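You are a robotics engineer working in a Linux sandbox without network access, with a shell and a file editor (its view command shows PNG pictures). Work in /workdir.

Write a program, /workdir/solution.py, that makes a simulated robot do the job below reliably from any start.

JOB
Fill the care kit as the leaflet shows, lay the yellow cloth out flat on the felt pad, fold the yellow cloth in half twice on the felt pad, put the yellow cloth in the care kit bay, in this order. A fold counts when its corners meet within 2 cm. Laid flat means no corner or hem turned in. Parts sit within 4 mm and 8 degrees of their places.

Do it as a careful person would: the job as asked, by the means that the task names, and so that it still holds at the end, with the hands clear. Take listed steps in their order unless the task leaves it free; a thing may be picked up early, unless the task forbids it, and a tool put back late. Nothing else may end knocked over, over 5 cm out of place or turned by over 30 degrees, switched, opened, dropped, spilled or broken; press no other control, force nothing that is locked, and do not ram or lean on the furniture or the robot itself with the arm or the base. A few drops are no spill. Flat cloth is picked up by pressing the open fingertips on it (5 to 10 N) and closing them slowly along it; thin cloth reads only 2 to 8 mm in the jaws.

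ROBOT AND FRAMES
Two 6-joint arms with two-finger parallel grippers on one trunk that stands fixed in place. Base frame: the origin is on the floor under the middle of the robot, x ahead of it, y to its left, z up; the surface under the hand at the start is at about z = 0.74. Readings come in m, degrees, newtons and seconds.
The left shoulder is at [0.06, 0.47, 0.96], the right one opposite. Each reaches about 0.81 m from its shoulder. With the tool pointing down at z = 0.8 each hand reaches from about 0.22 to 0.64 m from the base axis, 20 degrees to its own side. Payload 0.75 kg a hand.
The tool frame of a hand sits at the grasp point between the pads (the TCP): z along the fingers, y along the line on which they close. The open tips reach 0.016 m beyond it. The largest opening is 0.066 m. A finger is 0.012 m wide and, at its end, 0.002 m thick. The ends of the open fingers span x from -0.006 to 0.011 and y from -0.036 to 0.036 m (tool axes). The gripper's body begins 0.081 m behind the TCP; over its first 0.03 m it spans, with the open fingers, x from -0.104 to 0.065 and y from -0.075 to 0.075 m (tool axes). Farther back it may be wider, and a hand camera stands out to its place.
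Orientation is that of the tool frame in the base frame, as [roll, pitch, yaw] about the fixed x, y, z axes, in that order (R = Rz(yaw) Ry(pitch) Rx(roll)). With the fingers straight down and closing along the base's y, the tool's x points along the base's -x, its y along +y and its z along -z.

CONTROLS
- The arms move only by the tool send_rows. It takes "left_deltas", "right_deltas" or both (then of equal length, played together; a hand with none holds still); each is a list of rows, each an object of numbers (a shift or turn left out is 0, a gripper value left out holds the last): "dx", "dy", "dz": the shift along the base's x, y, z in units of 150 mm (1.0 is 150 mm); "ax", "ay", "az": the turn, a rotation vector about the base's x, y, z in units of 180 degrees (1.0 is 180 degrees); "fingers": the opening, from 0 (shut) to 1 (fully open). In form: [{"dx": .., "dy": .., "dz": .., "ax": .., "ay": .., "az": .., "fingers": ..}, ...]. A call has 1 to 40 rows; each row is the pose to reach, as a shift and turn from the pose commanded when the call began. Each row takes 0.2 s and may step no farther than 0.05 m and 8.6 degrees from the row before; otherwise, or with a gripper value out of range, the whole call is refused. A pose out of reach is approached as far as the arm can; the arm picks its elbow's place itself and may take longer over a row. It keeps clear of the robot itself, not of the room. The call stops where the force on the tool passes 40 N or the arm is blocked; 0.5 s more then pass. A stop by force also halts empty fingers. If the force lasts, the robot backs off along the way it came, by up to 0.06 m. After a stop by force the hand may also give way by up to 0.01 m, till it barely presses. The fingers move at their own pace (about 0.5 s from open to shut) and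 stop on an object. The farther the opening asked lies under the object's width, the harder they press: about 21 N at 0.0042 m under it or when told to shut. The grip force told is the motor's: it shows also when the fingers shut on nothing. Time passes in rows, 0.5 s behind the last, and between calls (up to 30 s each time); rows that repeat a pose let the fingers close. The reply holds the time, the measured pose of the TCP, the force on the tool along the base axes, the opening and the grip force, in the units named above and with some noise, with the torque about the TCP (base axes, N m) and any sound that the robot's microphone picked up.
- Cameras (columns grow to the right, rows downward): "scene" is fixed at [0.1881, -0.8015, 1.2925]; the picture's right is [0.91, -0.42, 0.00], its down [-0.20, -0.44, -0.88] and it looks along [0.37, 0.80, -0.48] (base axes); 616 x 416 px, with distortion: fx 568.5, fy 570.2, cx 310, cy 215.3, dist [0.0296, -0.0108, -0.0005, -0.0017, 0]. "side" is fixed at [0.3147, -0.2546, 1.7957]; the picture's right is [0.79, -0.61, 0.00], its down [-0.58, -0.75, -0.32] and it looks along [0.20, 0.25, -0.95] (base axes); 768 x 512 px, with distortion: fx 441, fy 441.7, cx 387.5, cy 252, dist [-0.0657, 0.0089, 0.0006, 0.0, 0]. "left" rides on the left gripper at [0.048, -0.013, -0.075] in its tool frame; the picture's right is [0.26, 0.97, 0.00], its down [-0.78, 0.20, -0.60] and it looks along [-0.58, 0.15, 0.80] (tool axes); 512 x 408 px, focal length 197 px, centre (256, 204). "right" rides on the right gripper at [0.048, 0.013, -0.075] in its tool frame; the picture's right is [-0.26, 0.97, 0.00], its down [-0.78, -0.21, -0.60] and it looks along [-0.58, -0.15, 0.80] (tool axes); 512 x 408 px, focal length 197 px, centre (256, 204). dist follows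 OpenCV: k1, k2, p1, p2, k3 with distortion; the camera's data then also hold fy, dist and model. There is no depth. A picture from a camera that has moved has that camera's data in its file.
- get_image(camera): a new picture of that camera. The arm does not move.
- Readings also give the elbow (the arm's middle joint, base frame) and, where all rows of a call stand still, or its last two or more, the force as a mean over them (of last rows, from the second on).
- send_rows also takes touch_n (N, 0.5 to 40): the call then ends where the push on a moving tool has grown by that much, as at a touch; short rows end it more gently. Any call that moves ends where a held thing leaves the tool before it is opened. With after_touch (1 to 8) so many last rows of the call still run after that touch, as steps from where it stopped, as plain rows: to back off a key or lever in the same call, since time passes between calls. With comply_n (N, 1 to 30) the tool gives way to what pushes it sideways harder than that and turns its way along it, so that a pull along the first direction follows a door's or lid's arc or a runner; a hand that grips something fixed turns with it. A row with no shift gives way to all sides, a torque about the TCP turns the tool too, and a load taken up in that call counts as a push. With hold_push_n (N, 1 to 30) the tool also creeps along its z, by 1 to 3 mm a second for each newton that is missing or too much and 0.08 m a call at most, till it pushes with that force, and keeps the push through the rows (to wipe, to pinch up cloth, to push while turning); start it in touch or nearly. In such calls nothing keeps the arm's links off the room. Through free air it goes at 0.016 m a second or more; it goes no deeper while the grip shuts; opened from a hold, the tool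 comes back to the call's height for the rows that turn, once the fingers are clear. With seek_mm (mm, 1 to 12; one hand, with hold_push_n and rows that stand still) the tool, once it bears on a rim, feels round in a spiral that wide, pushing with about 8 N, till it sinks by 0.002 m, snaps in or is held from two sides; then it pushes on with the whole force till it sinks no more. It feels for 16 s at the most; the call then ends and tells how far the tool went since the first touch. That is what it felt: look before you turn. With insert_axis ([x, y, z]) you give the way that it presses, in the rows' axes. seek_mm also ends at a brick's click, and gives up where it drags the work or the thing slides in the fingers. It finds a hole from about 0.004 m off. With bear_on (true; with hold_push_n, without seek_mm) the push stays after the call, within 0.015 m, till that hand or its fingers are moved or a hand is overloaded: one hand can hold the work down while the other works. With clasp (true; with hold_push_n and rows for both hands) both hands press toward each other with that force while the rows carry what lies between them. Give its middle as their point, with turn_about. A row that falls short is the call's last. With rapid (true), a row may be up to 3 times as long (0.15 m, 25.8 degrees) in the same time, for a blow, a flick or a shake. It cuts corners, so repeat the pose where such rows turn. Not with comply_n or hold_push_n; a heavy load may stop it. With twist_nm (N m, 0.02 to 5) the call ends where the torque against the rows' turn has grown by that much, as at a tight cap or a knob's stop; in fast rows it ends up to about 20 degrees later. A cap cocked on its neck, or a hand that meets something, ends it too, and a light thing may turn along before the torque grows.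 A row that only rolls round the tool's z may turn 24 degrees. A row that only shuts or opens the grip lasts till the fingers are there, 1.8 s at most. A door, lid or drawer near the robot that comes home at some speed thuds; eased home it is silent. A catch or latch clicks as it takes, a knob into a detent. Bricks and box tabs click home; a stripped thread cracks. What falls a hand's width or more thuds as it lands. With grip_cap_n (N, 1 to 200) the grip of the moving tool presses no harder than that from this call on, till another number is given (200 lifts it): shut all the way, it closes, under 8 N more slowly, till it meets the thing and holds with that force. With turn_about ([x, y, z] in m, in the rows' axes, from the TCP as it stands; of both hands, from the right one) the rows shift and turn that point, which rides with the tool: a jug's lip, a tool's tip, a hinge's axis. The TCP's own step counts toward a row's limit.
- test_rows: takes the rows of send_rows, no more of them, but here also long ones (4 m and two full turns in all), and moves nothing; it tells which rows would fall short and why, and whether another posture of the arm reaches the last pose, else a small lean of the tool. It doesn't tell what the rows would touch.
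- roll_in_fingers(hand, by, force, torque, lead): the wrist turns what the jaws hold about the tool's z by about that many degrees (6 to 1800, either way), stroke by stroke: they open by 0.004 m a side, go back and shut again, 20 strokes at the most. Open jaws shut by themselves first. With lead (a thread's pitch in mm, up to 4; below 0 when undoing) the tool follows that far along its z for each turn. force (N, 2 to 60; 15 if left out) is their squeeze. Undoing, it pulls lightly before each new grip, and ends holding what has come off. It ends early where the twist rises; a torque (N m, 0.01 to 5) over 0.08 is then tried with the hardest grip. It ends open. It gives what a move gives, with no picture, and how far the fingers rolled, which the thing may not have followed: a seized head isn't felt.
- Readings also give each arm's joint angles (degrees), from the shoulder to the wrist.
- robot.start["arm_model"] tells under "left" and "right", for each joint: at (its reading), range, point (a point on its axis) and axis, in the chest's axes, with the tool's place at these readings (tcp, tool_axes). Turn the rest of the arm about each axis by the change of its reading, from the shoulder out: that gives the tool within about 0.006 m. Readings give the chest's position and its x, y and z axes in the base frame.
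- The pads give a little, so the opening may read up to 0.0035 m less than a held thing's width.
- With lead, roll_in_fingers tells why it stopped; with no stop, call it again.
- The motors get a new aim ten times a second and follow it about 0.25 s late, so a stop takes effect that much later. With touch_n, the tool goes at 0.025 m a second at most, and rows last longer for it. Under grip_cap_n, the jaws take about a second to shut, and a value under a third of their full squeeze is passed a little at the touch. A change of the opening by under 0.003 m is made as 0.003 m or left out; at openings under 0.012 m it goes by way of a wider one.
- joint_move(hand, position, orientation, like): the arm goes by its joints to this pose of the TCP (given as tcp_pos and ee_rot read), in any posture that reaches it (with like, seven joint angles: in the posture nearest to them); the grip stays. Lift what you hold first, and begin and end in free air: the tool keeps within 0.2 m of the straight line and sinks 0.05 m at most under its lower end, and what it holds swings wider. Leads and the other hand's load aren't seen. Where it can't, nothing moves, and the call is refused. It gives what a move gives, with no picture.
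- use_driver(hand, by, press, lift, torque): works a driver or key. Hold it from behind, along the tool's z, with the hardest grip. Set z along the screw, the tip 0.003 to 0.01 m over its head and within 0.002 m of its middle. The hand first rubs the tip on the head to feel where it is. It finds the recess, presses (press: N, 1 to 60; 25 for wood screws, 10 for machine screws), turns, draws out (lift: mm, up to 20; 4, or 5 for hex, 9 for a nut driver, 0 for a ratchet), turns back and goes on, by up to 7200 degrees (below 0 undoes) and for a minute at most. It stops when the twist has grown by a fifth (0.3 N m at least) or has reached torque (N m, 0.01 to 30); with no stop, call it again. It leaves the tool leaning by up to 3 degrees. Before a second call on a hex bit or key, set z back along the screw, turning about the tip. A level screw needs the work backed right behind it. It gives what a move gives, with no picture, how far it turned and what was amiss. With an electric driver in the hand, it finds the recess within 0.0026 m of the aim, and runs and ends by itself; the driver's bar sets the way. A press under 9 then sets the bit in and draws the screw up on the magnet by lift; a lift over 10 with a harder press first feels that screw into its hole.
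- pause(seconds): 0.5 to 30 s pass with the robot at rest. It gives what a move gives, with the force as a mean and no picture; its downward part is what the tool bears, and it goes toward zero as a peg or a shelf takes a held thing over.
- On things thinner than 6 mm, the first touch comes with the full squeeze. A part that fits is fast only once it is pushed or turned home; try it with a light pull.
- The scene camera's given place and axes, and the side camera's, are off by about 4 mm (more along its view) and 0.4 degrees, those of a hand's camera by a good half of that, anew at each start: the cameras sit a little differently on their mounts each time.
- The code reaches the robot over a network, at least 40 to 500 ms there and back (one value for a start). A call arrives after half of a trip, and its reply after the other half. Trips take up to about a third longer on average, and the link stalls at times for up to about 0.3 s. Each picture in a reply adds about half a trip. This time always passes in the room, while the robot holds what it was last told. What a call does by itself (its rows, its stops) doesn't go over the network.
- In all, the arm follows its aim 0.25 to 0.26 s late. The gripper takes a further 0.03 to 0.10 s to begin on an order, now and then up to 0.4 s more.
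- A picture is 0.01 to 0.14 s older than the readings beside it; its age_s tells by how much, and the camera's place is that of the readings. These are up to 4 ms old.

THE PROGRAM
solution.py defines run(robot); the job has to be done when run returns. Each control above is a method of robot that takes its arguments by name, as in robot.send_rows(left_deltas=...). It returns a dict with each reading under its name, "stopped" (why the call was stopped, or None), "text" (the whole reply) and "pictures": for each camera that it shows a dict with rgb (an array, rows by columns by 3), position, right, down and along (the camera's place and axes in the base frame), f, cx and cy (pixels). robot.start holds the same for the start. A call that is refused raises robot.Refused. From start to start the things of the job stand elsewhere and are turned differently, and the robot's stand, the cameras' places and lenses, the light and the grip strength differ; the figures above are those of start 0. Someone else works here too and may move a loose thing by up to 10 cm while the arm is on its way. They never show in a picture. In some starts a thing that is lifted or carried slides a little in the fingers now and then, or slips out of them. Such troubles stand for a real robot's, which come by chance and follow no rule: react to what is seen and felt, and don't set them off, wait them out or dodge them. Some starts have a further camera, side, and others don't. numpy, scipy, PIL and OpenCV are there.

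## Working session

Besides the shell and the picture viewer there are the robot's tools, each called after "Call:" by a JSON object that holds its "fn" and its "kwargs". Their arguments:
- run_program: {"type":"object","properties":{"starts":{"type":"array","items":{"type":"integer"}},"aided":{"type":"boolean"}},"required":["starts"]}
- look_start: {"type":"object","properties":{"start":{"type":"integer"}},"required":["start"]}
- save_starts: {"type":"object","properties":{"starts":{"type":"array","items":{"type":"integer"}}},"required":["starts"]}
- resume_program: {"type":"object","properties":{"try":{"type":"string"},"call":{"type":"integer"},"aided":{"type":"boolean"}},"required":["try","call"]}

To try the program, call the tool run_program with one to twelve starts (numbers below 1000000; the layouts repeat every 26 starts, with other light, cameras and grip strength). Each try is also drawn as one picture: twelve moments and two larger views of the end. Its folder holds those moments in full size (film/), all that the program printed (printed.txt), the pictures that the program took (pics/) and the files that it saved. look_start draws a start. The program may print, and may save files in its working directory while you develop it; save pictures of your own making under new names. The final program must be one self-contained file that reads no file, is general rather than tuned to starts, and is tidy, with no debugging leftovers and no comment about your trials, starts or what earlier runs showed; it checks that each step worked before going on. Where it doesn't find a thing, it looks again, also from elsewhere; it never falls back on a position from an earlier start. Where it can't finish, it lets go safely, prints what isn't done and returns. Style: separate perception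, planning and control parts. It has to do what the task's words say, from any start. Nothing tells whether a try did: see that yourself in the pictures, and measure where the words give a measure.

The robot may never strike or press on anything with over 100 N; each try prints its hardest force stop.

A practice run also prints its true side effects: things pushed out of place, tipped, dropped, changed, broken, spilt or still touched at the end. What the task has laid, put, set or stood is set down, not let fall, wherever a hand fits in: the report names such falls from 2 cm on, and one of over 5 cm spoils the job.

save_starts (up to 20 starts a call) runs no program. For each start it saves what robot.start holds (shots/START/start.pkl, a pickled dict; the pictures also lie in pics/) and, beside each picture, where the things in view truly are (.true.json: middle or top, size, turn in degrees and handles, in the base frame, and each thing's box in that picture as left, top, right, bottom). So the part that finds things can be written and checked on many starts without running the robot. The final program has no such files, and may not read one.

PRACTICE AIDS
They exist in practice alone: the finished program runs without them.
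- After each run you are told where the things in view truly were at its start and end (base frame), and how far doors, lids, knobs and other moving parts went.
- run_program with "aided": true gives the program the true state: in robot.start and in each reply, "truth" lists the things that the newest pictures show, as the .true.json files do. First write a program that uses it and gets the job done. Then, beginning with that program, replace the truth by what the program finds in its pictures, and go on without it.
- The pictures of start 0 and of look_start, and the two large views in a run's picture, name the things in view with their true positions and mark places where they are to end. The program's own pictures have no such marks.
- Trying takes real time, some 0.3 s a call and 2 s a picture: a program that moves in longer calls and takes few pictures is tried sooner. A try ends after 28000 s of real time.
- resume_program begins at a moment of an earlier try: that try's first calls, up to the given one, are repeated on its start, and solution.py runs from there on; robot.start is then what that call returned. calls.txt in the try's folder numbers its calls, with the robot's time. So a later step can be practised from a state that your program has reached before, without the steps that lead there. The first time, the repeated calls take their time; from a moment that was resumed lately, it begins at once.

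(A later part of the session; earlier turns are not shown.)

Call:
{"fn": "run_program", "kwargs": {"starts": [182,183,184,185,186,187,188,190,191,193,194,196], "aided": true}}

```text
start 182: the program ran to its end; ended at 975 s after 578 calls; force stops 0; side effects: none; picture: runs/150_start182/film.png
truly, at the start (base frame, m): care kit tray middle [0.501, -0.112, 0.753], turned -95.0 degrees; small oil bottle middle [0.746, -0.207, 0.783], turned -114.0 degrees; beeswax tin middle [0.707, -0.355, 0.752], turned -89.0 degrees; round wax dauber middle [0.672, -0.287, 0.776], turned -94.0 degrees; cork rubbing block middle [0.628, -0.389, 0.756], turned -110.0 degrees; cream filler stick middle [0.456, -0.35, 0.774], turned -77.0 degrees; orange filler stick middle [0.485, -0.291, 0.774], turned -77.0 degrees; red filler stick middle [0.496, -0.34, 0.774], turned -77.0 degrees; black filler stick middle [0.444, -0.301, 0.774], turned -77.0 degrees; yellow cloth middle [0.54, 0.24, 0.763], its own corners [[0.505, 0.229, 0.744], [0.56, 0.159, 0.744], [0.48, 0.21, 0.769], [0.612, 0.332, 0.748]], 20% lying open; felt pad top [0.555, 0.215, 0.743], turned -90.0 degrees; care kit bay top [0.448, -0.107, 0.746], turned -95.0 degrees
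truly, at the end (base frame, m): care kit tray middle [0.501, -0.112, 0.753], turned -95.0 degrees; small oil bottle middle [0.624, -0.06, 0.795], turned -82.0 degrees; beeswax tin middle [0.617, -0.12, 0.769], turned -71.0 degrees; round wax dauber middle [0.61, -0.183, 0.788], turned -90.0 degrees; cork rubbing block middle [0.56, -0.174, 0.768], turned -95.0 degrees; cream filler stick middle [0.575, -0.044, 0.78], turned -5.0 degrees; orange filler stick middle [0.573, -0.072, 0.78], turned -95.0 degrees; red filler stick middle [0.571, -0.099, 0.78], turned -95.0 degrees; black filler stick middle [0.567, -0.126, 0.78], turned -95.0 degrees; yellow cloth middle [0.446, -0.104, 0.752], its own corners [[0.386, -0.169, 0.747], [0.406, -0.171, 0.771], [0.396, -0.185, 0.754], [0.401, -0.185, 0.753]], 26% lying open; felt pad top [0.555, 0.215, 0.743], turned -90.0 degrees; care kit bay top [0.448, -0.107, 0.746], turned -95.0 degrees; wax stick block middle [0.467, -0.321, 0.749], turned -77.0 degrees
Done.
real 1678 sim 974.7 calls 578 pics 148

start 183: the program ran to its end; ended at 1959 s after 1284 calls; force stops 1, the hardest at 40 N; side effects: none; picture: runs/150_start183/film.png
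truly, at the start (base frame, m): care kit tray middle [0.507, -0.142, 0.753], turned -90.0 degrees; small oil bottle middle [0.735, -0.321, 0.783], turned -107.0 degrees; beeswax tin middle [0.68, -0.426, 0.752], turned -116.0 degrees; round wax dauber middle [0.59, -0.329, 0.776], turned -96.0 degrees; cork rubbing block middle [0.611, -0.442, 0.756], turned -103.0 degrees; cream filler stick middle [0.459, -0.397, 0.774], turned -86.0 degrees; orange filler stick middle [0.497, -0.344, 0.774], turned -86.0 degrees; red filler stick middle [0.501, -0.394, 0.774], turned -86.0 degrees; black filler stick middle [0.455, -0.347, 0.774], turned -86.0 degrees; yellow cloth middle [0.54, 0.19, 0.763], its own corners [[0.505, 0.179, 0.744], [0.56, 0.109, 0.744], [0.48, 0.16, 0.769], [0.612, 0.282, 0.748]], 20% lying open; felt pad top [0.555, 0.165, 0.743], turned -90.0 degrees; care kit bay top [0.453, -0.143, 0.746], turned -90.0 degrees
truly, at the end (base frame, m): care kit tray middle [0.507, -0.142, 0.753], turned -90.0 degrees; small oil bottle middle [0.622, -0.08, 0.795], turned -89.0 degrees; beeswax tin middle [0.622, -0.14, 0.769], turned -83.0 degrees; round wax dauber middle [0.622, -0.202, 0.788], turned -81.0 degrees; cork rubbing block middle [0.571, -0.197, 0.768], turned -90.0 degrees; cream filler stick middle [0.575, -0.067, 0.78], turned -179.0 degrees; orange filler stick middle [0.575, -0.095, 0.78], turned -90.0 degrees; red filler stick middle [0.574, -0.123, 0.78], turned -90.0 degrees; black filler stick middle [0.575, -0.15, 0.78], turned -90.0 degrees; yellow cloth middle [0.448, -0.114, 0.756], its own corners [[0.407, -0.202, 0.747], [0.422, -0.179, 0.747], [0.353, -0.042, 0.763], [0.386, -0.181, 0.757]], 32% lying open; felt pad top [0.555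, 0.165, 0.743], turned -90.0 degrees; care kit bay top [0.453, -0.143, 0.746], turned -90.0 degrees
time up
real 2904 sim 1956.7 calls 1284 pics 481

start 184: the program ran to its end; ended at 947 s after 593 calls; force stops 1, the hardest at 40 N; side effects: none; picture: runs/150_start184/film.png
truly, at the start (base frame, m): care kit tray middle [0.493, -0.066, 0.753], turned -86.0 degrees; small oil bottle middle [0.761, -0.21, 0.783], turned -106.0 degrees; beeswax tin middle [0.686, -0.246, 0.752], turned -94.0 degrees; round wax dauber middle [0.613, -0.239, 0.776], turned -73.0 degrees; cork rubbing block middle [0.578, -0.328, 0.756], turned -51.0 degrees; cream filler stick middle [0.425, -0.289, 0.774], turned -64.0 degrees; orange filler stick middle [0.44, -0.225, 0.774], turned -64.0 degrees; red filler stick middle [0.462, -0.27, 0.774], turned -64.0 degrees; black filler stick middle [0.403, -0.244, 0.774], turned -64.0 degrees; yellow cloth middle [0.54, 0.29, 0.763], its own corners [[0.505, 0.279, 0.744], [0.56, 0.209, 0.744], [0.48, 0.26, 0.769], [0.612, 0.382, 0.748]], 20% lying open; felt pad top [0.555, 0.265, 0.743], turned -90.0 degrees; care kit bay top [0.439, -0.07, 0.746], turned -86.0 degrees
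truly, at the end (base frame, m): care kit tray middle [0.493, -0.066, 0.753], turned -86.0 degrees; small oil bottle middle [0.605, 0.004, 0.795], turned -106.0 degrees; beeswax tin middle [0.608, -0.057, 0.769], turned -89.0 degrees; round wax dauber middle [0.612, -0.119, 0.788], turned -62.0 degrees; cork rubbing block middle [0.56, -0.117, 0.768], turned -85.0 degrees; cream filler stick middle [0.555, 0.011, 0.78], turned -87.0 degrees; orange filler stick middle [0.557, -0.016, 0.78], turned 3.0 degrees; red filler stick middle [0.559, -0.042, 0.78], turned -175.0 degrees; black filler stick middle [0.561, -0.069, 0.78], turned -176.0 degrees; yellow cloth middle [0.435, -0.059, 0.751], its own corners [[0.374, -0.127, 0.747], [0.38, -0.124, 0.757], [0.377, -0.129, 0.757], [0.37, -0.121, 0.753]], 26% lying open; felt pad top [0.555, 0.265, 0.743], turned -90.0 degrees; care kit bay top [0.439, -0.07, 0.746], turned -86.0 degrees; wax stick block middle [0.431, -0.257, 0.749], turned -65.0 degrees
Done.
real 1641 sim 947.0 calls 593 pics 143

start 185: the program ran to its end; ended at 1921 s after 1067 calls; force stops 0; side effects: none; picture: runs/150_start185/film.png
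truly, at the start (base frame, m): care kit tray middle [0.575, 0.036, 0.753], turned -89.0 degrees; small oil bottle middle [0.692, -0.1, 0.783], turned -89.0 degrees; beeswax tin middle [0.664, -0.164, 0.752], turned -72.0 degrees; round wax dauber middle [0.494, -0.096, 0.776], turned -114.0 degrees; cork rubbing block middle [0.558, -0.234, 0.756], turned -62.0 degrees; cream filler stick middle [0.345, -0.166, 0.774], turned -97.0 degrees; orange filler stick middle [0.392, -0.121, 0.774], turned -97.0 degrees; red filler stick middle [0.387, -0.171, 0.774], turned -97.0 degrees; black filler stick middle [0.351, -0.116, 0.774], turned -97.0 degrees; yellow cloth middle [0.539, 0.39, 0.763], its own corners [[0.505, 0.379, 0.744], [0.56, 0.309, 0.744], [0.48, 0.36, 0.769], [0.612, 0.482, 0.748]], 20% lying open; felt pad top [0.555, 0.365, 0.743], turned -90.0 degrees; care kit bay top [0.521, 0.035, 0.746], turned -89.0 degrees; blue marking crayon middle [0.31, -0.97, 0.748], turned -90.0 degrees; orange pocket tape middle [0.248, -0.96, 0.753], turned -90.0 degrees; wax stick block middle [0.369, -0.143, 0.749], turned -97.0 degrees; red pocket level middle [0.36, -1.01, 0.755], turned -90.0 degrees
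truly, at the end (base frame, m): care kit tray middle [0.602, -0.052, 0.753], turned -46.0 degrees; small oil bottle middle [0.643, 0.073, 0.795], turned 19.0 degrees; beeswax tin middle [0.685, 0.03, 0.769], turned 78.0 degrees; round wax dauber middle [0.728, -0.014, 0.788], turned -36.0 degrees; cork rubbing block middle [0.687, -0.048, 0.768], turned 134.0 degrees; cream filler stick middle [0.6, 0.049, 0.78], turned -46.0 degrees; orange filler stick middle [0.619, 0.029, 0.78], turned -46.0 degrees; red filler stick middle [0.638, 0.01, 0.78], turned -46.0 degrees; black filler stick middle [0.657, -0.009, 0.78], turned -46.0 degrees; yellow cloth middle [0.337, 0.204, 0.755], its own corners [[0.201, 0.232, 0.755], [0.346, 0.254, 0.741], [0.38, 0.128, 0.741], [0.321, 0.196, 0.755]], 22% lying open; felt pad top [0.555, 0.365, 0.743], turned -90.0 degrees; care kit bay top [0.563, -0.09, 0.746], turned -46.0 degrees; wax stick block middle [0.367, -0.143, 0.749], turned -98.0 degrees
time up
real 2960 sim 1920.7 calls 1067 pics 256

start 186: the program ran to its end; ended at 1846 s after 969 calls; force stops 2, the hardest at 40 N; side effects: ck cloth is still touched; picture: runs/150_start186/film.png
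truly, at the start (base frame, m): care kit tray middle [0.479, -0.076, 0.753], turned -89.0 degrees; small oil bottle middle [0.715, -0.227, 0.783], turned -78.0 degrees; beeswax tin middle [0.737, -0.296, 0.752], turned -79.0 degrees; round wax dauber middle [0.702, -0.158, 0.776], turned -101.0 degrees; cork rubbing block middle [0.639, -0.267, 0.756], turned -125.0 degrees; cream filler stick middle [0.465, -0.304, 0.774], turned -91.0 degrees; orange filler stick middle [0.508, -0.255, 0.774], turned -91.0 degrees; red filler stick middle [0.507, -0.305, 0.774], turned -91.0 degrees; black filler stick middle [0.466, -0.254, 0.774], turned -91.0 degrees; yellow cloth middle [0.539, 0.29, 0.763], its own corners [[0.505, 0.279, 0.744], [0.56, 0.209, 0.744], [0.48, 0.26, 0.769], [0.612, 0.382, 0.748]], 20% lying open; felt pad top [0.555, 0.265, 0.743], turned -90.0 degrees; care kit bay top [0.425, -0.077, 0.746], turned -89.0 degrees
truly, at the end (base frame, m): care kit tray middle [0.499, -0.096, 0.753], turned -83.0 degrees; small oil bottle middle [0.607, -0.021, 0.795], turned -62.0 degrees; beeswax tin middle [0.614, -0.08, 0.769], turned -53.0 degrees; round wax dauber middle [0.621, -0.142, 0.788], turned -59.0 degrees; cork rubbing block middle [0.572, -0.144, 0.773], turned -83.0 degrees; cream filler stick middle [0.558, -0.015, 0.78], turned 7.0 degrees; orange filler stick middle [0.562, -0.041, 0.78], turned -174.0 degrees; red filler stick middle [0.564, -0.068, 0.78], turned -83.0 degrees; black filler stick middle [0.568, -0.096, 0.78], turned -82.0 degrees; yellow cloth middle [0.341, 0.207, 0.791], its own corners [[0.303, 0.192, 0.748], [0.34, 0.315, 0.844], [0.359, 0.245, 0.741], [0.325, 0.097, 0.76]], 27% lying open; felt pad top [0.555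, 0.265, 0.743], turned -90.0 degrees; care kit bay top [0.446, -0.103, 0.746], turned -83.0 degrees
time up
real 2907 sim 1845.9 calls 969 pics 276

start 187: the program ran to its end; ended at 1736 s after 785 calls; force stops 0; side effects: ck cloth is still touched; picture: runs/150_start187/film.png
truly, at the start (base frame, m): care kit tray middle [0.518, -0.095, 0.753], turned -93.0 degrees; small oil bottle middle [0.682, -0.248, 0.783], turned -70.0 degrees; beeswax tin middle [0.628, -0.343, 0.752], turned -80.0 degrees; round wax dauber middle [0.541, -0.276, 0.776], turned -91.0 degrees; cork rubbing block middle [0.523, -0.351, 0.756], turned -86.0 degrees; cream filler stick middle [0.42, -0.332, 0.774], turned -96.0 degrees; orange filler stick middle [0.466, -0.286, 0.774], turned -96.0 degrees; red filler stick middle [0.461, -0.336, 0.774], turned -96.0 degrees; black filler stick middle [0.425, -0.282, 0.774], turned -96.0 degrees; yellow cloth middle [0.54, 0.24, 0.763], its own corners [[0.505, 0.229, 0.744], [0.56, 0.159, 0.744], [0.48, 0.21, 0.769], [0.612, 0.332, 0.748]], 20% lying open; felt pad top [0.555, 0.215, 0.743], turned -90.0 degrees; care kit bay top [0.464, -0.092, 0.746], turned -93.0 degrees; wax stick block middle [0.443, -0.309, 0.749], turned -96.0 degrees
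truly, at the end (base frame, m): care kit tray middle [0.517, -0.095, 0.753], turned -93.0 degrees; small oil bottle middle [0.637, -0.039, 0.795], turned -82.0 degrees; beeswax tin middle [0.633, -0.099, 0.769], turned -87.0 degrees; round wax dauber middle [0.629, -0.161, 0.788], turned -105.0 degrees; cork rubbing block middle [0.577, -0.154, 0.768], turned -93.0 degrees; cream filler stick middle [0.59, -0.024, 0.78], turned -92.0 degrees; orange filler stick middle [0.587, -0.052, 0.78], turned -3.0 degrees; red filler stick middle [0.587, -0.079, 0.78], turned -92.0 degrees; black filler stick middle [0.585, -0.105, 0.78], turned -93.0 degrees; yellow cloth middle [0.332, 0.195, 0.793], its own corners [[0.367, 0.078, 0.742], [0.289, 0.171, 0.745], [0.331, 0.266, 0.778], [0.324, 0.2, 0.741]], 18% lying open; felt pad top [0.555, 0.215, 0.743], turned -90.0 degrees; care kit bay top [0.463, -0.092, 0.746], turned -93.0 degrees
time up
real 2922 sim 1734.9 calls 785 pics 163

start 188: the program ran to its end; ended at 809 s after 496 calls; force stops 0; side effects: none; picture: runs/150_start188/film.png
truly, at the start (base frame, m): care kit tray middle [0.545, -0.155, 0.753], turned -90.0 degrees; small oil bottle middle [0.753, -0.284, 0.783], turned -113.0 degrees; beeswax tin middle [0.691, -0.365, 0.752], turned -61.0 degrees; round wax dauber middle [0.595, -0.332, 0.776], turned -106.0 degrees; cork rubbing block middle [0.56, -0.396, 0.756], turned -77.0 degrees; cream filler stick middle [0.454, -0.367, 0.774], turned -66.0 degrees; orange filler stick middle [0.472, -0.304, 0.774], turned -66.0 degrees; red filler stick middle [0.492, -0.35, 0.774], turned -66.0 degrees; black filler stick middle [0.433, -0.321, 0.774], turned -66.0 degrees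; yellow cloth middle [0.54, 0.19, 0.763], its own corners [[0.505, 0.179, 0.744], [0.56, 0.109, 0.744], [0.48, 0.16, 0.769], [0.612, 0.282, 0.748]], 20% lying open; felt pad top [0.555, 0.165, 0.743], turned -90.0 degrees; care kit bay top [0.491, -0.154, 0.746], turned -90.0 degrees
truly, at the end (base frame, m): care kit tray middle [0.545, -0.155, 0.753], turned -90.0 degrees; small oil bottle middle [0.662, -0.092, 0.795], turned -97.0 degrees; beeswax tin middle [0.66, -0.154, 0.769], turned -77.0 degrees; round wax dauber middle [0.662, -0.215, 0.788], turned -83.0 degrees; cork rubbing block middle [0.609, -0.212, 0.768], turned -91.0 degrees; cream filler stick middle [0.613, -0.082, 0.78], turned 180.0 degrees; orange filler stick middle [0.613, -0.108, 0.78], turned 0.0 degrees; red filler stick middle [0.613, -0.136, 0.78], turned 1.0 degrees; black filler stick middle [0.613, -0.163, 0.78], turned 0.0 degrees; yellow cloth middle [0.503, -0.153, 0.758], its own corners [[0.458, -0.245, 0.771], [0.477, -0.231, 0.77], [0.456, -0.179, 0.767], [0.569, -0.209, 0.758]], 23% lying open; felt pad top [0.555, 0.165, 0.743], turned -90.0 degrees; care kit bay top [0.491, -0.155, 0.746], turned -90.0 degrees; wax stick block middle [0.462, -0.336, 0.749], turned -66.0 degrees
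Done.
real 1450 sim 809.1 calls 496 pics 126

start 190: the program ran to its end; ended at 919 s after 514 calls; force stops 1, the hardest at 40 N; side effects: none; picture: runs/150_start190/film.png
truly, at the start (base frame, m): care kit tray middle [0.501, -0.068, 0.753], turned -88.0 degrees; small oil bottle middle [0.675, -0.223, 0.783], turned -107.0 degrees; beeswax tin middle [0.674, -0.323, 0.752], turned -101.0 degrees; round wax dauber middle [0.491, -0.203, 0.776], turned -105.0 degrees; cork rubbing block middle [0.581, -0.309, 0.756], turned -119.0 degrees; cream filler stick middle [0.392, -0.267, 0.774], turned -87.0 degrees; orange filler stick middle [0.432, -0.215, 0.774], turned -87.0 degrees; red filler stick middle [0.434, -0.265, 0.774], turned -87.0 degrees; black filler stick middle [0.39, -0.217, 0.774], turned -87.0 degrees; yellow cloth middle [0.54, 0.29, 0.763], its own corners [[0.505, 0.279, 0.744], [0.56, 0.209, 0.744], [0.48, 0.26, 0.769], [0.612, 0.382, 0.748]], 20% lying open; felt pad top [0.555, 0.265, 0.743], turned -90.0 degrees; care kit bay top [0.447, -0.07, 0.746], turned -88.0 degrees
truly, at the end (base frame, m): care kit tray middle [0.5, -0.069, 0.753], turned -89.0 degrees; small oil bottle middle [0.614, -0.004, 0.795], turned -143.0 degrees; beeswax tin middle [0.615, -0.064, 0.769], turned -55.0 degrees; round wax dauber middle [0.616, -0.126, 0.788], turned -67.0 degrees; cork rubbing block middle [0.566, -0.124, 0.768], turned -88.0 degrees; cream filler stick middle [0.566, 0.007, 0.78], turned -89.0 degrees; orange filler stick middle [0.567, -0.02, 0.78], turned 2.0 degrees; red filler stick middle [0.568, -0.046, 0.78], turned -89.0 degrees; black filler stick middle [0.567, -0.074, 0.78], turned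 -88.0 degrees; yellow cloth middle [0.442, -0.068, 0.751], its own corners [[0.374, -0.118, 0.747], [0.375, -0.127, 0.758], [0.377, -0.135, 0.753], [0.377, -0.133, 0.749]], 26% lying open; felt pad top [0.555, 0.265, 0.743], turned -90.0 degrees; care kit bay top [0.446, -0.07, 0.746], turned -89.0 degrees; wax stick block middle [0.41, -0.242, 0.749], turned -88.0 degrees
Done.
real 1566 sim 918.2 calls 514 pics 131

start 191: the program ran to its end; ended at 1642 s after 804 calls; force stops 2, the hardest at 40 N; side effects: ck brush on the floor; ck tray is still touched; ck cloth is still touched; picture: runs/150_start191/film.png
truly, at the start (base frame, m): care kit tray middle [0.492, 0.053, 0.753], turned -93.0 degrees; small oil bottle middle [0.648, -0.123, 0.783], turned -64.0 degrees; beeswax tin middle [0.634, -0.238, 0.752], turned -118.0 degrees; round wax dauber middle [0.506, -0.122, 0.776], turned -83.0 degrees; cork rubbing block middle [0.54, -0.239, 0.756], turned -57.0 degrees; cream filler stick middle [0.368, -0.146, 0.774], turned -93.0 degrees; orange filler stick middle [0.413, -0.099, 0.774], turned -93.0 degrees; red filler stick middle [0.41, -0.148, 0.774], turned -93.0 degrees; black filler stick middle [0.371, -0.096, 0.774], turned -93.0 degrees; yellow cloth middle [0.54, 0.39, 0.763], its own corners [[0.505, 0.379, 0.744], [0.56, 0.309, 0.744], [0.48, 0.36, 0.769], [0.612, 0.482, 0.748]], 20% lying open; felt pad top [0.555, 0.365, 0.743], turned -90.0 degrees; care kit bay top [0.438, 0.056, 0.746], turned -93.0 degrees; blue marking crayon middle [0.31, -0.97, 0.748], turned -90.0 degrees; orange pocket tape middle [0.248, -0.96, 0.753], turned -90.0 degrees; red pocket level middle [0.36, -1.01, 0.755], turned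 -90.0 degrees; yellow zigzag rule middle [0.415, -1.01, 0.751], turned -90.0 degrees
truly, at the end (base frame, m): care kit tray middle [0.375, -0.515, 0.843], turned -178.0 degrees; small oil bottle middle [0.76, -0.238, 0.757], turned -103.0 degrees; beeswax tin middle [0.352, -0.566, 0.738], turned -150.0 degrees; round wax dauber middle [0.685, -0.443, 0.013], turned -91.0 degrees; cork rubbing block middle [0.307, -0.551, 0.801], turned -178.0 degrees; cream filler stick middle [0.433, -0.561, 0.767], turned -149.0 degrees; orange filler stick middle [0.407, -0.561, 0.773], turned -178.0 degrees; red filler stick middle [0.38, -0.563, 0.78], turned -149.0 degrees; black filler stick middle [0.354, -0.564, 0.787], turned -149.0 degrees; yellow cloth middle [0.381, 0.11, 0.75], its own corners [[0.37, 0.182, 0.741], [0.214, 0.088, 0.741], [0.32, 0.19, 0.781], [0.542, 0.098, 0.741]], 44% lying open; felt pad top [0.555, 0.365, 0.743], turned -90.0 degrees; care kit bay top [0.386, -0.493, 0.891], turned -178.0 degrees; wax stick block middle [0.389, -0.122, 0.749], turned -93.0 degrees
time up
real 2924 sim 1641.2 calls 804 pics 163

start 193: the program ran to its end; ended at 2005 s after 907 calls; force stops 1, the hardest at 40 N; side effects: none; picture: runs/150_start193/film.png
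truly, at the start (base frame, m): care kit tray middle [0.507, -0.124, 0.753], turned -88.0 degrees; small oil bottle middle [0.729, -0.256, 0.783], turned -68.0 degrees; beeswax tin middle [0.698, -0.339, 0.752], turned -65.0 degrees; round wax dauber middle [0.627, -0.285, 0.776], turned -69.0 degrees; cork rubbing block middle [0.563, -0.384, 0.756], turned -99.0 degrees; cream filler stick middle [0.447, -0.338, 0.774], turned -111.0 degrees; orange filler stick middle [0.504, -0.306, 0.774], turned -111.0 degrees; red filler stick middle [0.486, -0.353, 0.774], turned -111.0 degrees; black filler stick middle [0.464, -0.291, 0.774], turned -111.0 degrees; yellow cloth middle [0.54, 0.24, 0.763], its own corners [[0.505, 0.229, 0.744], [0.56, 0.159, 0.744], [0.48, 0.21, 0.769], [0.612, 0.332, 0.748]], 20% lying open; felt pad top [0.555, 0.215, 0.743], turned -90.0 degrees; care kit bay top [0.453, -0.126, 0.746], turned -88.0 degrees; wax stick block middle [0.475, -0.322, 0.749], turned -111.0 degrees
truly, at the end (base frame, m): care kit tray middle [0.519, -0.136, 0.753], turned -85.0 degrees; small oil bottle middle [0.63, -0.063, 0.795], turned -50.0 degrees; beeswax tin middle [0.634, -0.124, 0.769], turned -29.0 degrees; round wax dauber middle [0.639, -0.185, 0.788], turned -47.0 degrees; cork rubbing block middle [0.587, -0.186, 0.768], turned -85.0 degrees; cream filler stick middle [0.58, -0.056, 0.78], turned -175.0 degrees; orange filler stick middle [0.584, -0.083, 0.78], turned -85.0 degrees; red filler stick middle [0.586, -0.11, 0.78], turned -84.0 degrees; black filler stick middle [0.588, -0.137, 0.78], turned 6.0 degrees; yellow cloth middle [0.475, -0.097, 0.757], its own corners [[0.439, -0.177, 0.749], [0.432, -0.165, 0.754], [0.44, -0.181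, 0.751], [0.449, -0.182, 0.748]], 23% lying open; felt pad top [0.555, 0.215, 0.743], turned -90.0 degrees; care kit bay top [0.465, -0.14, 0.746], turned -85.0 degrees; wax stick block middle [0.474, -0.323, 0.749], turned -111.0 degrees
time up
real 2906 sim 2001.8 calls 907 pics 213

start 194: the program ran to its end; ended at 1725 s after 853 calls; force stops 0; side effects: ck cloth is still touched; picture: runs/150_start194/film.png
truly, at the start (base frame, m): care kit tray middle [0.557, -0.109, 0.753], turned -94.0 degrees; small oil bottle middle [0.772, -0.219, 0.783], turned -116.0 degrees; beeswax tin middle [0.733, -0.329, 0.752], turned -115.0 degrees; round wax dauber middle [0.597, -0.283, 0.776], turned -95.0 degrees; cork rubbing block middle [0.602, -0.34, 0.756], turned -79.0 degrees; cream filler stick middle [0.413, -0.336, 0.774], turned -93.0 degrees; orange filler stick middle [0.458, -0.288, 0.774], turned -93.0 degrees; red filler stick middle [0.455, -0.338, 0.774], turned -93.0 degrees; black filler stick middle [0.416, -0.286, 0.774], turned -93.0 degrees; yellow cloth middle [0.54, 0.24, 0.763], its own corners [[0.505, 0.229, 0.744], [0.56, 0.159, 0.744], [0.48, 0.21, 0.769], [0.612, 0.332, 0.748]], 20% lying open; felt pad top [0.555, 0.215, 0.743], turned -90.0 degrees; care kit bay top [0.503, -0.105, 0.746], turned -94.0 degrees; orange pocket tape middle [0.248, -1.11, 0.753], turned -90.0 degrees; blue marking crayon middle [0.31, -1.12, 0.748], turned -90.0 degrees
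truly, at the end (base frame, m): care kit tray middle [0.535, -0.12, 0.753], turned -94.0 degrees; small oil bottle middle [0.654, -0.066, 0.795], turned -129.0 degrees; beeswax tin middle [0.651, -0.127, 0.769], turned -104.0 degrees; round wax dauber middle [0.645, -0.188, 0.788], turned -119.0 degrees; cork rubbing block middle [0.595, -0.181, 0.768], turned -94.0 degrees; cream filler stick middle [0.607, -0.051, 0.78], turned 176.0 degrees; orange filler stick middle [0.606, -0.077, 0.78], turned 177.0 degrees; red filler stick middle [0.604, -0.104, 0.78], turned -94.0 degrees; black filler stick middle [0.603, -0.132, 0.78], turned -94.0 degrees; yellow cloth middle [0.337, 0.167, 0.758], its own corners [[0.292, 0.011, 0.771], [0.416, 0.203, 0.788], [0.37, 0.335, 0.741], [0.299, 0.081, 0.785]], 33% lying open; felt pad top [0.555, 0.215, 0.743], turned -90.0 degrees; care kit bay top [0.481, -0.116, 0.746], turned -94.0 degrees; wax stick block middle [0.433, -0.312, 0.749], turned -91.0 degrees
time up
real 3110 sim 1724.0 calls 853 pics 168

start 196: the program ran to its end; ended at 1726 s after 769 calls; force stops 0; side effects: none; picture: runs/150_start196/film.png
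truly, at the start (base frame, m): care kit tray middle [0.489, -0.037, 0.753], turned -89.0 degrees; small oil bottle middle [0.729, -0.186, 0.783], turned -92.0 degrees; beeswax tin middle [0.642, -0.328, 0.752], turned -67.0 degrees; round wax dauber middle [0.582, -0.171, 0.776], turned -118.0 degrees; cork rubbing block middle [0.507, -0.313, 0.756], turned -100.0 degrees; cream filler stick middle [0.403, -0.302, 0.774], turned -77.0 degrees; orange filler stick middle [0.432, -0.243, 0.774], turned -77.0 degrees; red filler stick middle [0.444, -0.292, 0.774], turned -77.0 degrees; black filler stick middle [0.391, -0.253, 0.774], turned -77.0 degrees; yellow cloth middle [0.54, 0.29, 0.763], its own corners [[0.505, 0.279, 0.744], [0.56, 0.209, 0.744], [0.48, 0.26, 0.769], [0.612, 0.382, 0.748]], 20% lying open; felt pad top [0.555, 0.265, 0.743], turned -90.0 degrees; care kit bay top [0.435, -0.038, 0.746], turned -89.0 degrees; wax stick block middle [0.417, -0.272, 0.749], turned -77.0 degrees
truly, at the end (base frame, m): care kit tray middle [0.498, -0.038, 0.753], turned -91.0 degrees; small oil bottle middle [0.615, 0.022, 0.795], turned -77.0 degrees; beeswax tin middle [0.613, -0.038, 0.769], turned 21.0 degrees; round wax dauber middle [0.612, -0.1, 0.788], turned -136.0 degrees; cork rubbing block middle [0.56, -0.094, 0.768], turned -91.0 degrees; cream filler stick middle [0.567, 0.035, 0.78], turned -1.0 degrees; orange filler stick middle [0.567, 0.008, 0.78], turned -91.0 degrees; red filler stick middle [0.566, -0.019, 0.78], turned -1.0 degrees; black filler stick middle [0.565, -0.046, 0.78], turned 179.0 degrees; yellow cloth middle [0.39, 0.237, 0.746], its own corners [[0.262, 0.092, 0.747], [0.513, 0.118, 0.744], [0.514, 0.38, 0.747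], [0.269, 0.355, 0.741]], 90% lying open; felt pad top [0.555, 0.265, 0.743], turned -90.0 degrees; care kit bay top [0.444, -0.037, 0.746], turned -91.0 degrees; wax stick block middle [0.417, -0.273, 0.749], turned -77.0 degrees
time up
real 2955 sim 1725.6 calls 769 pics 145
```

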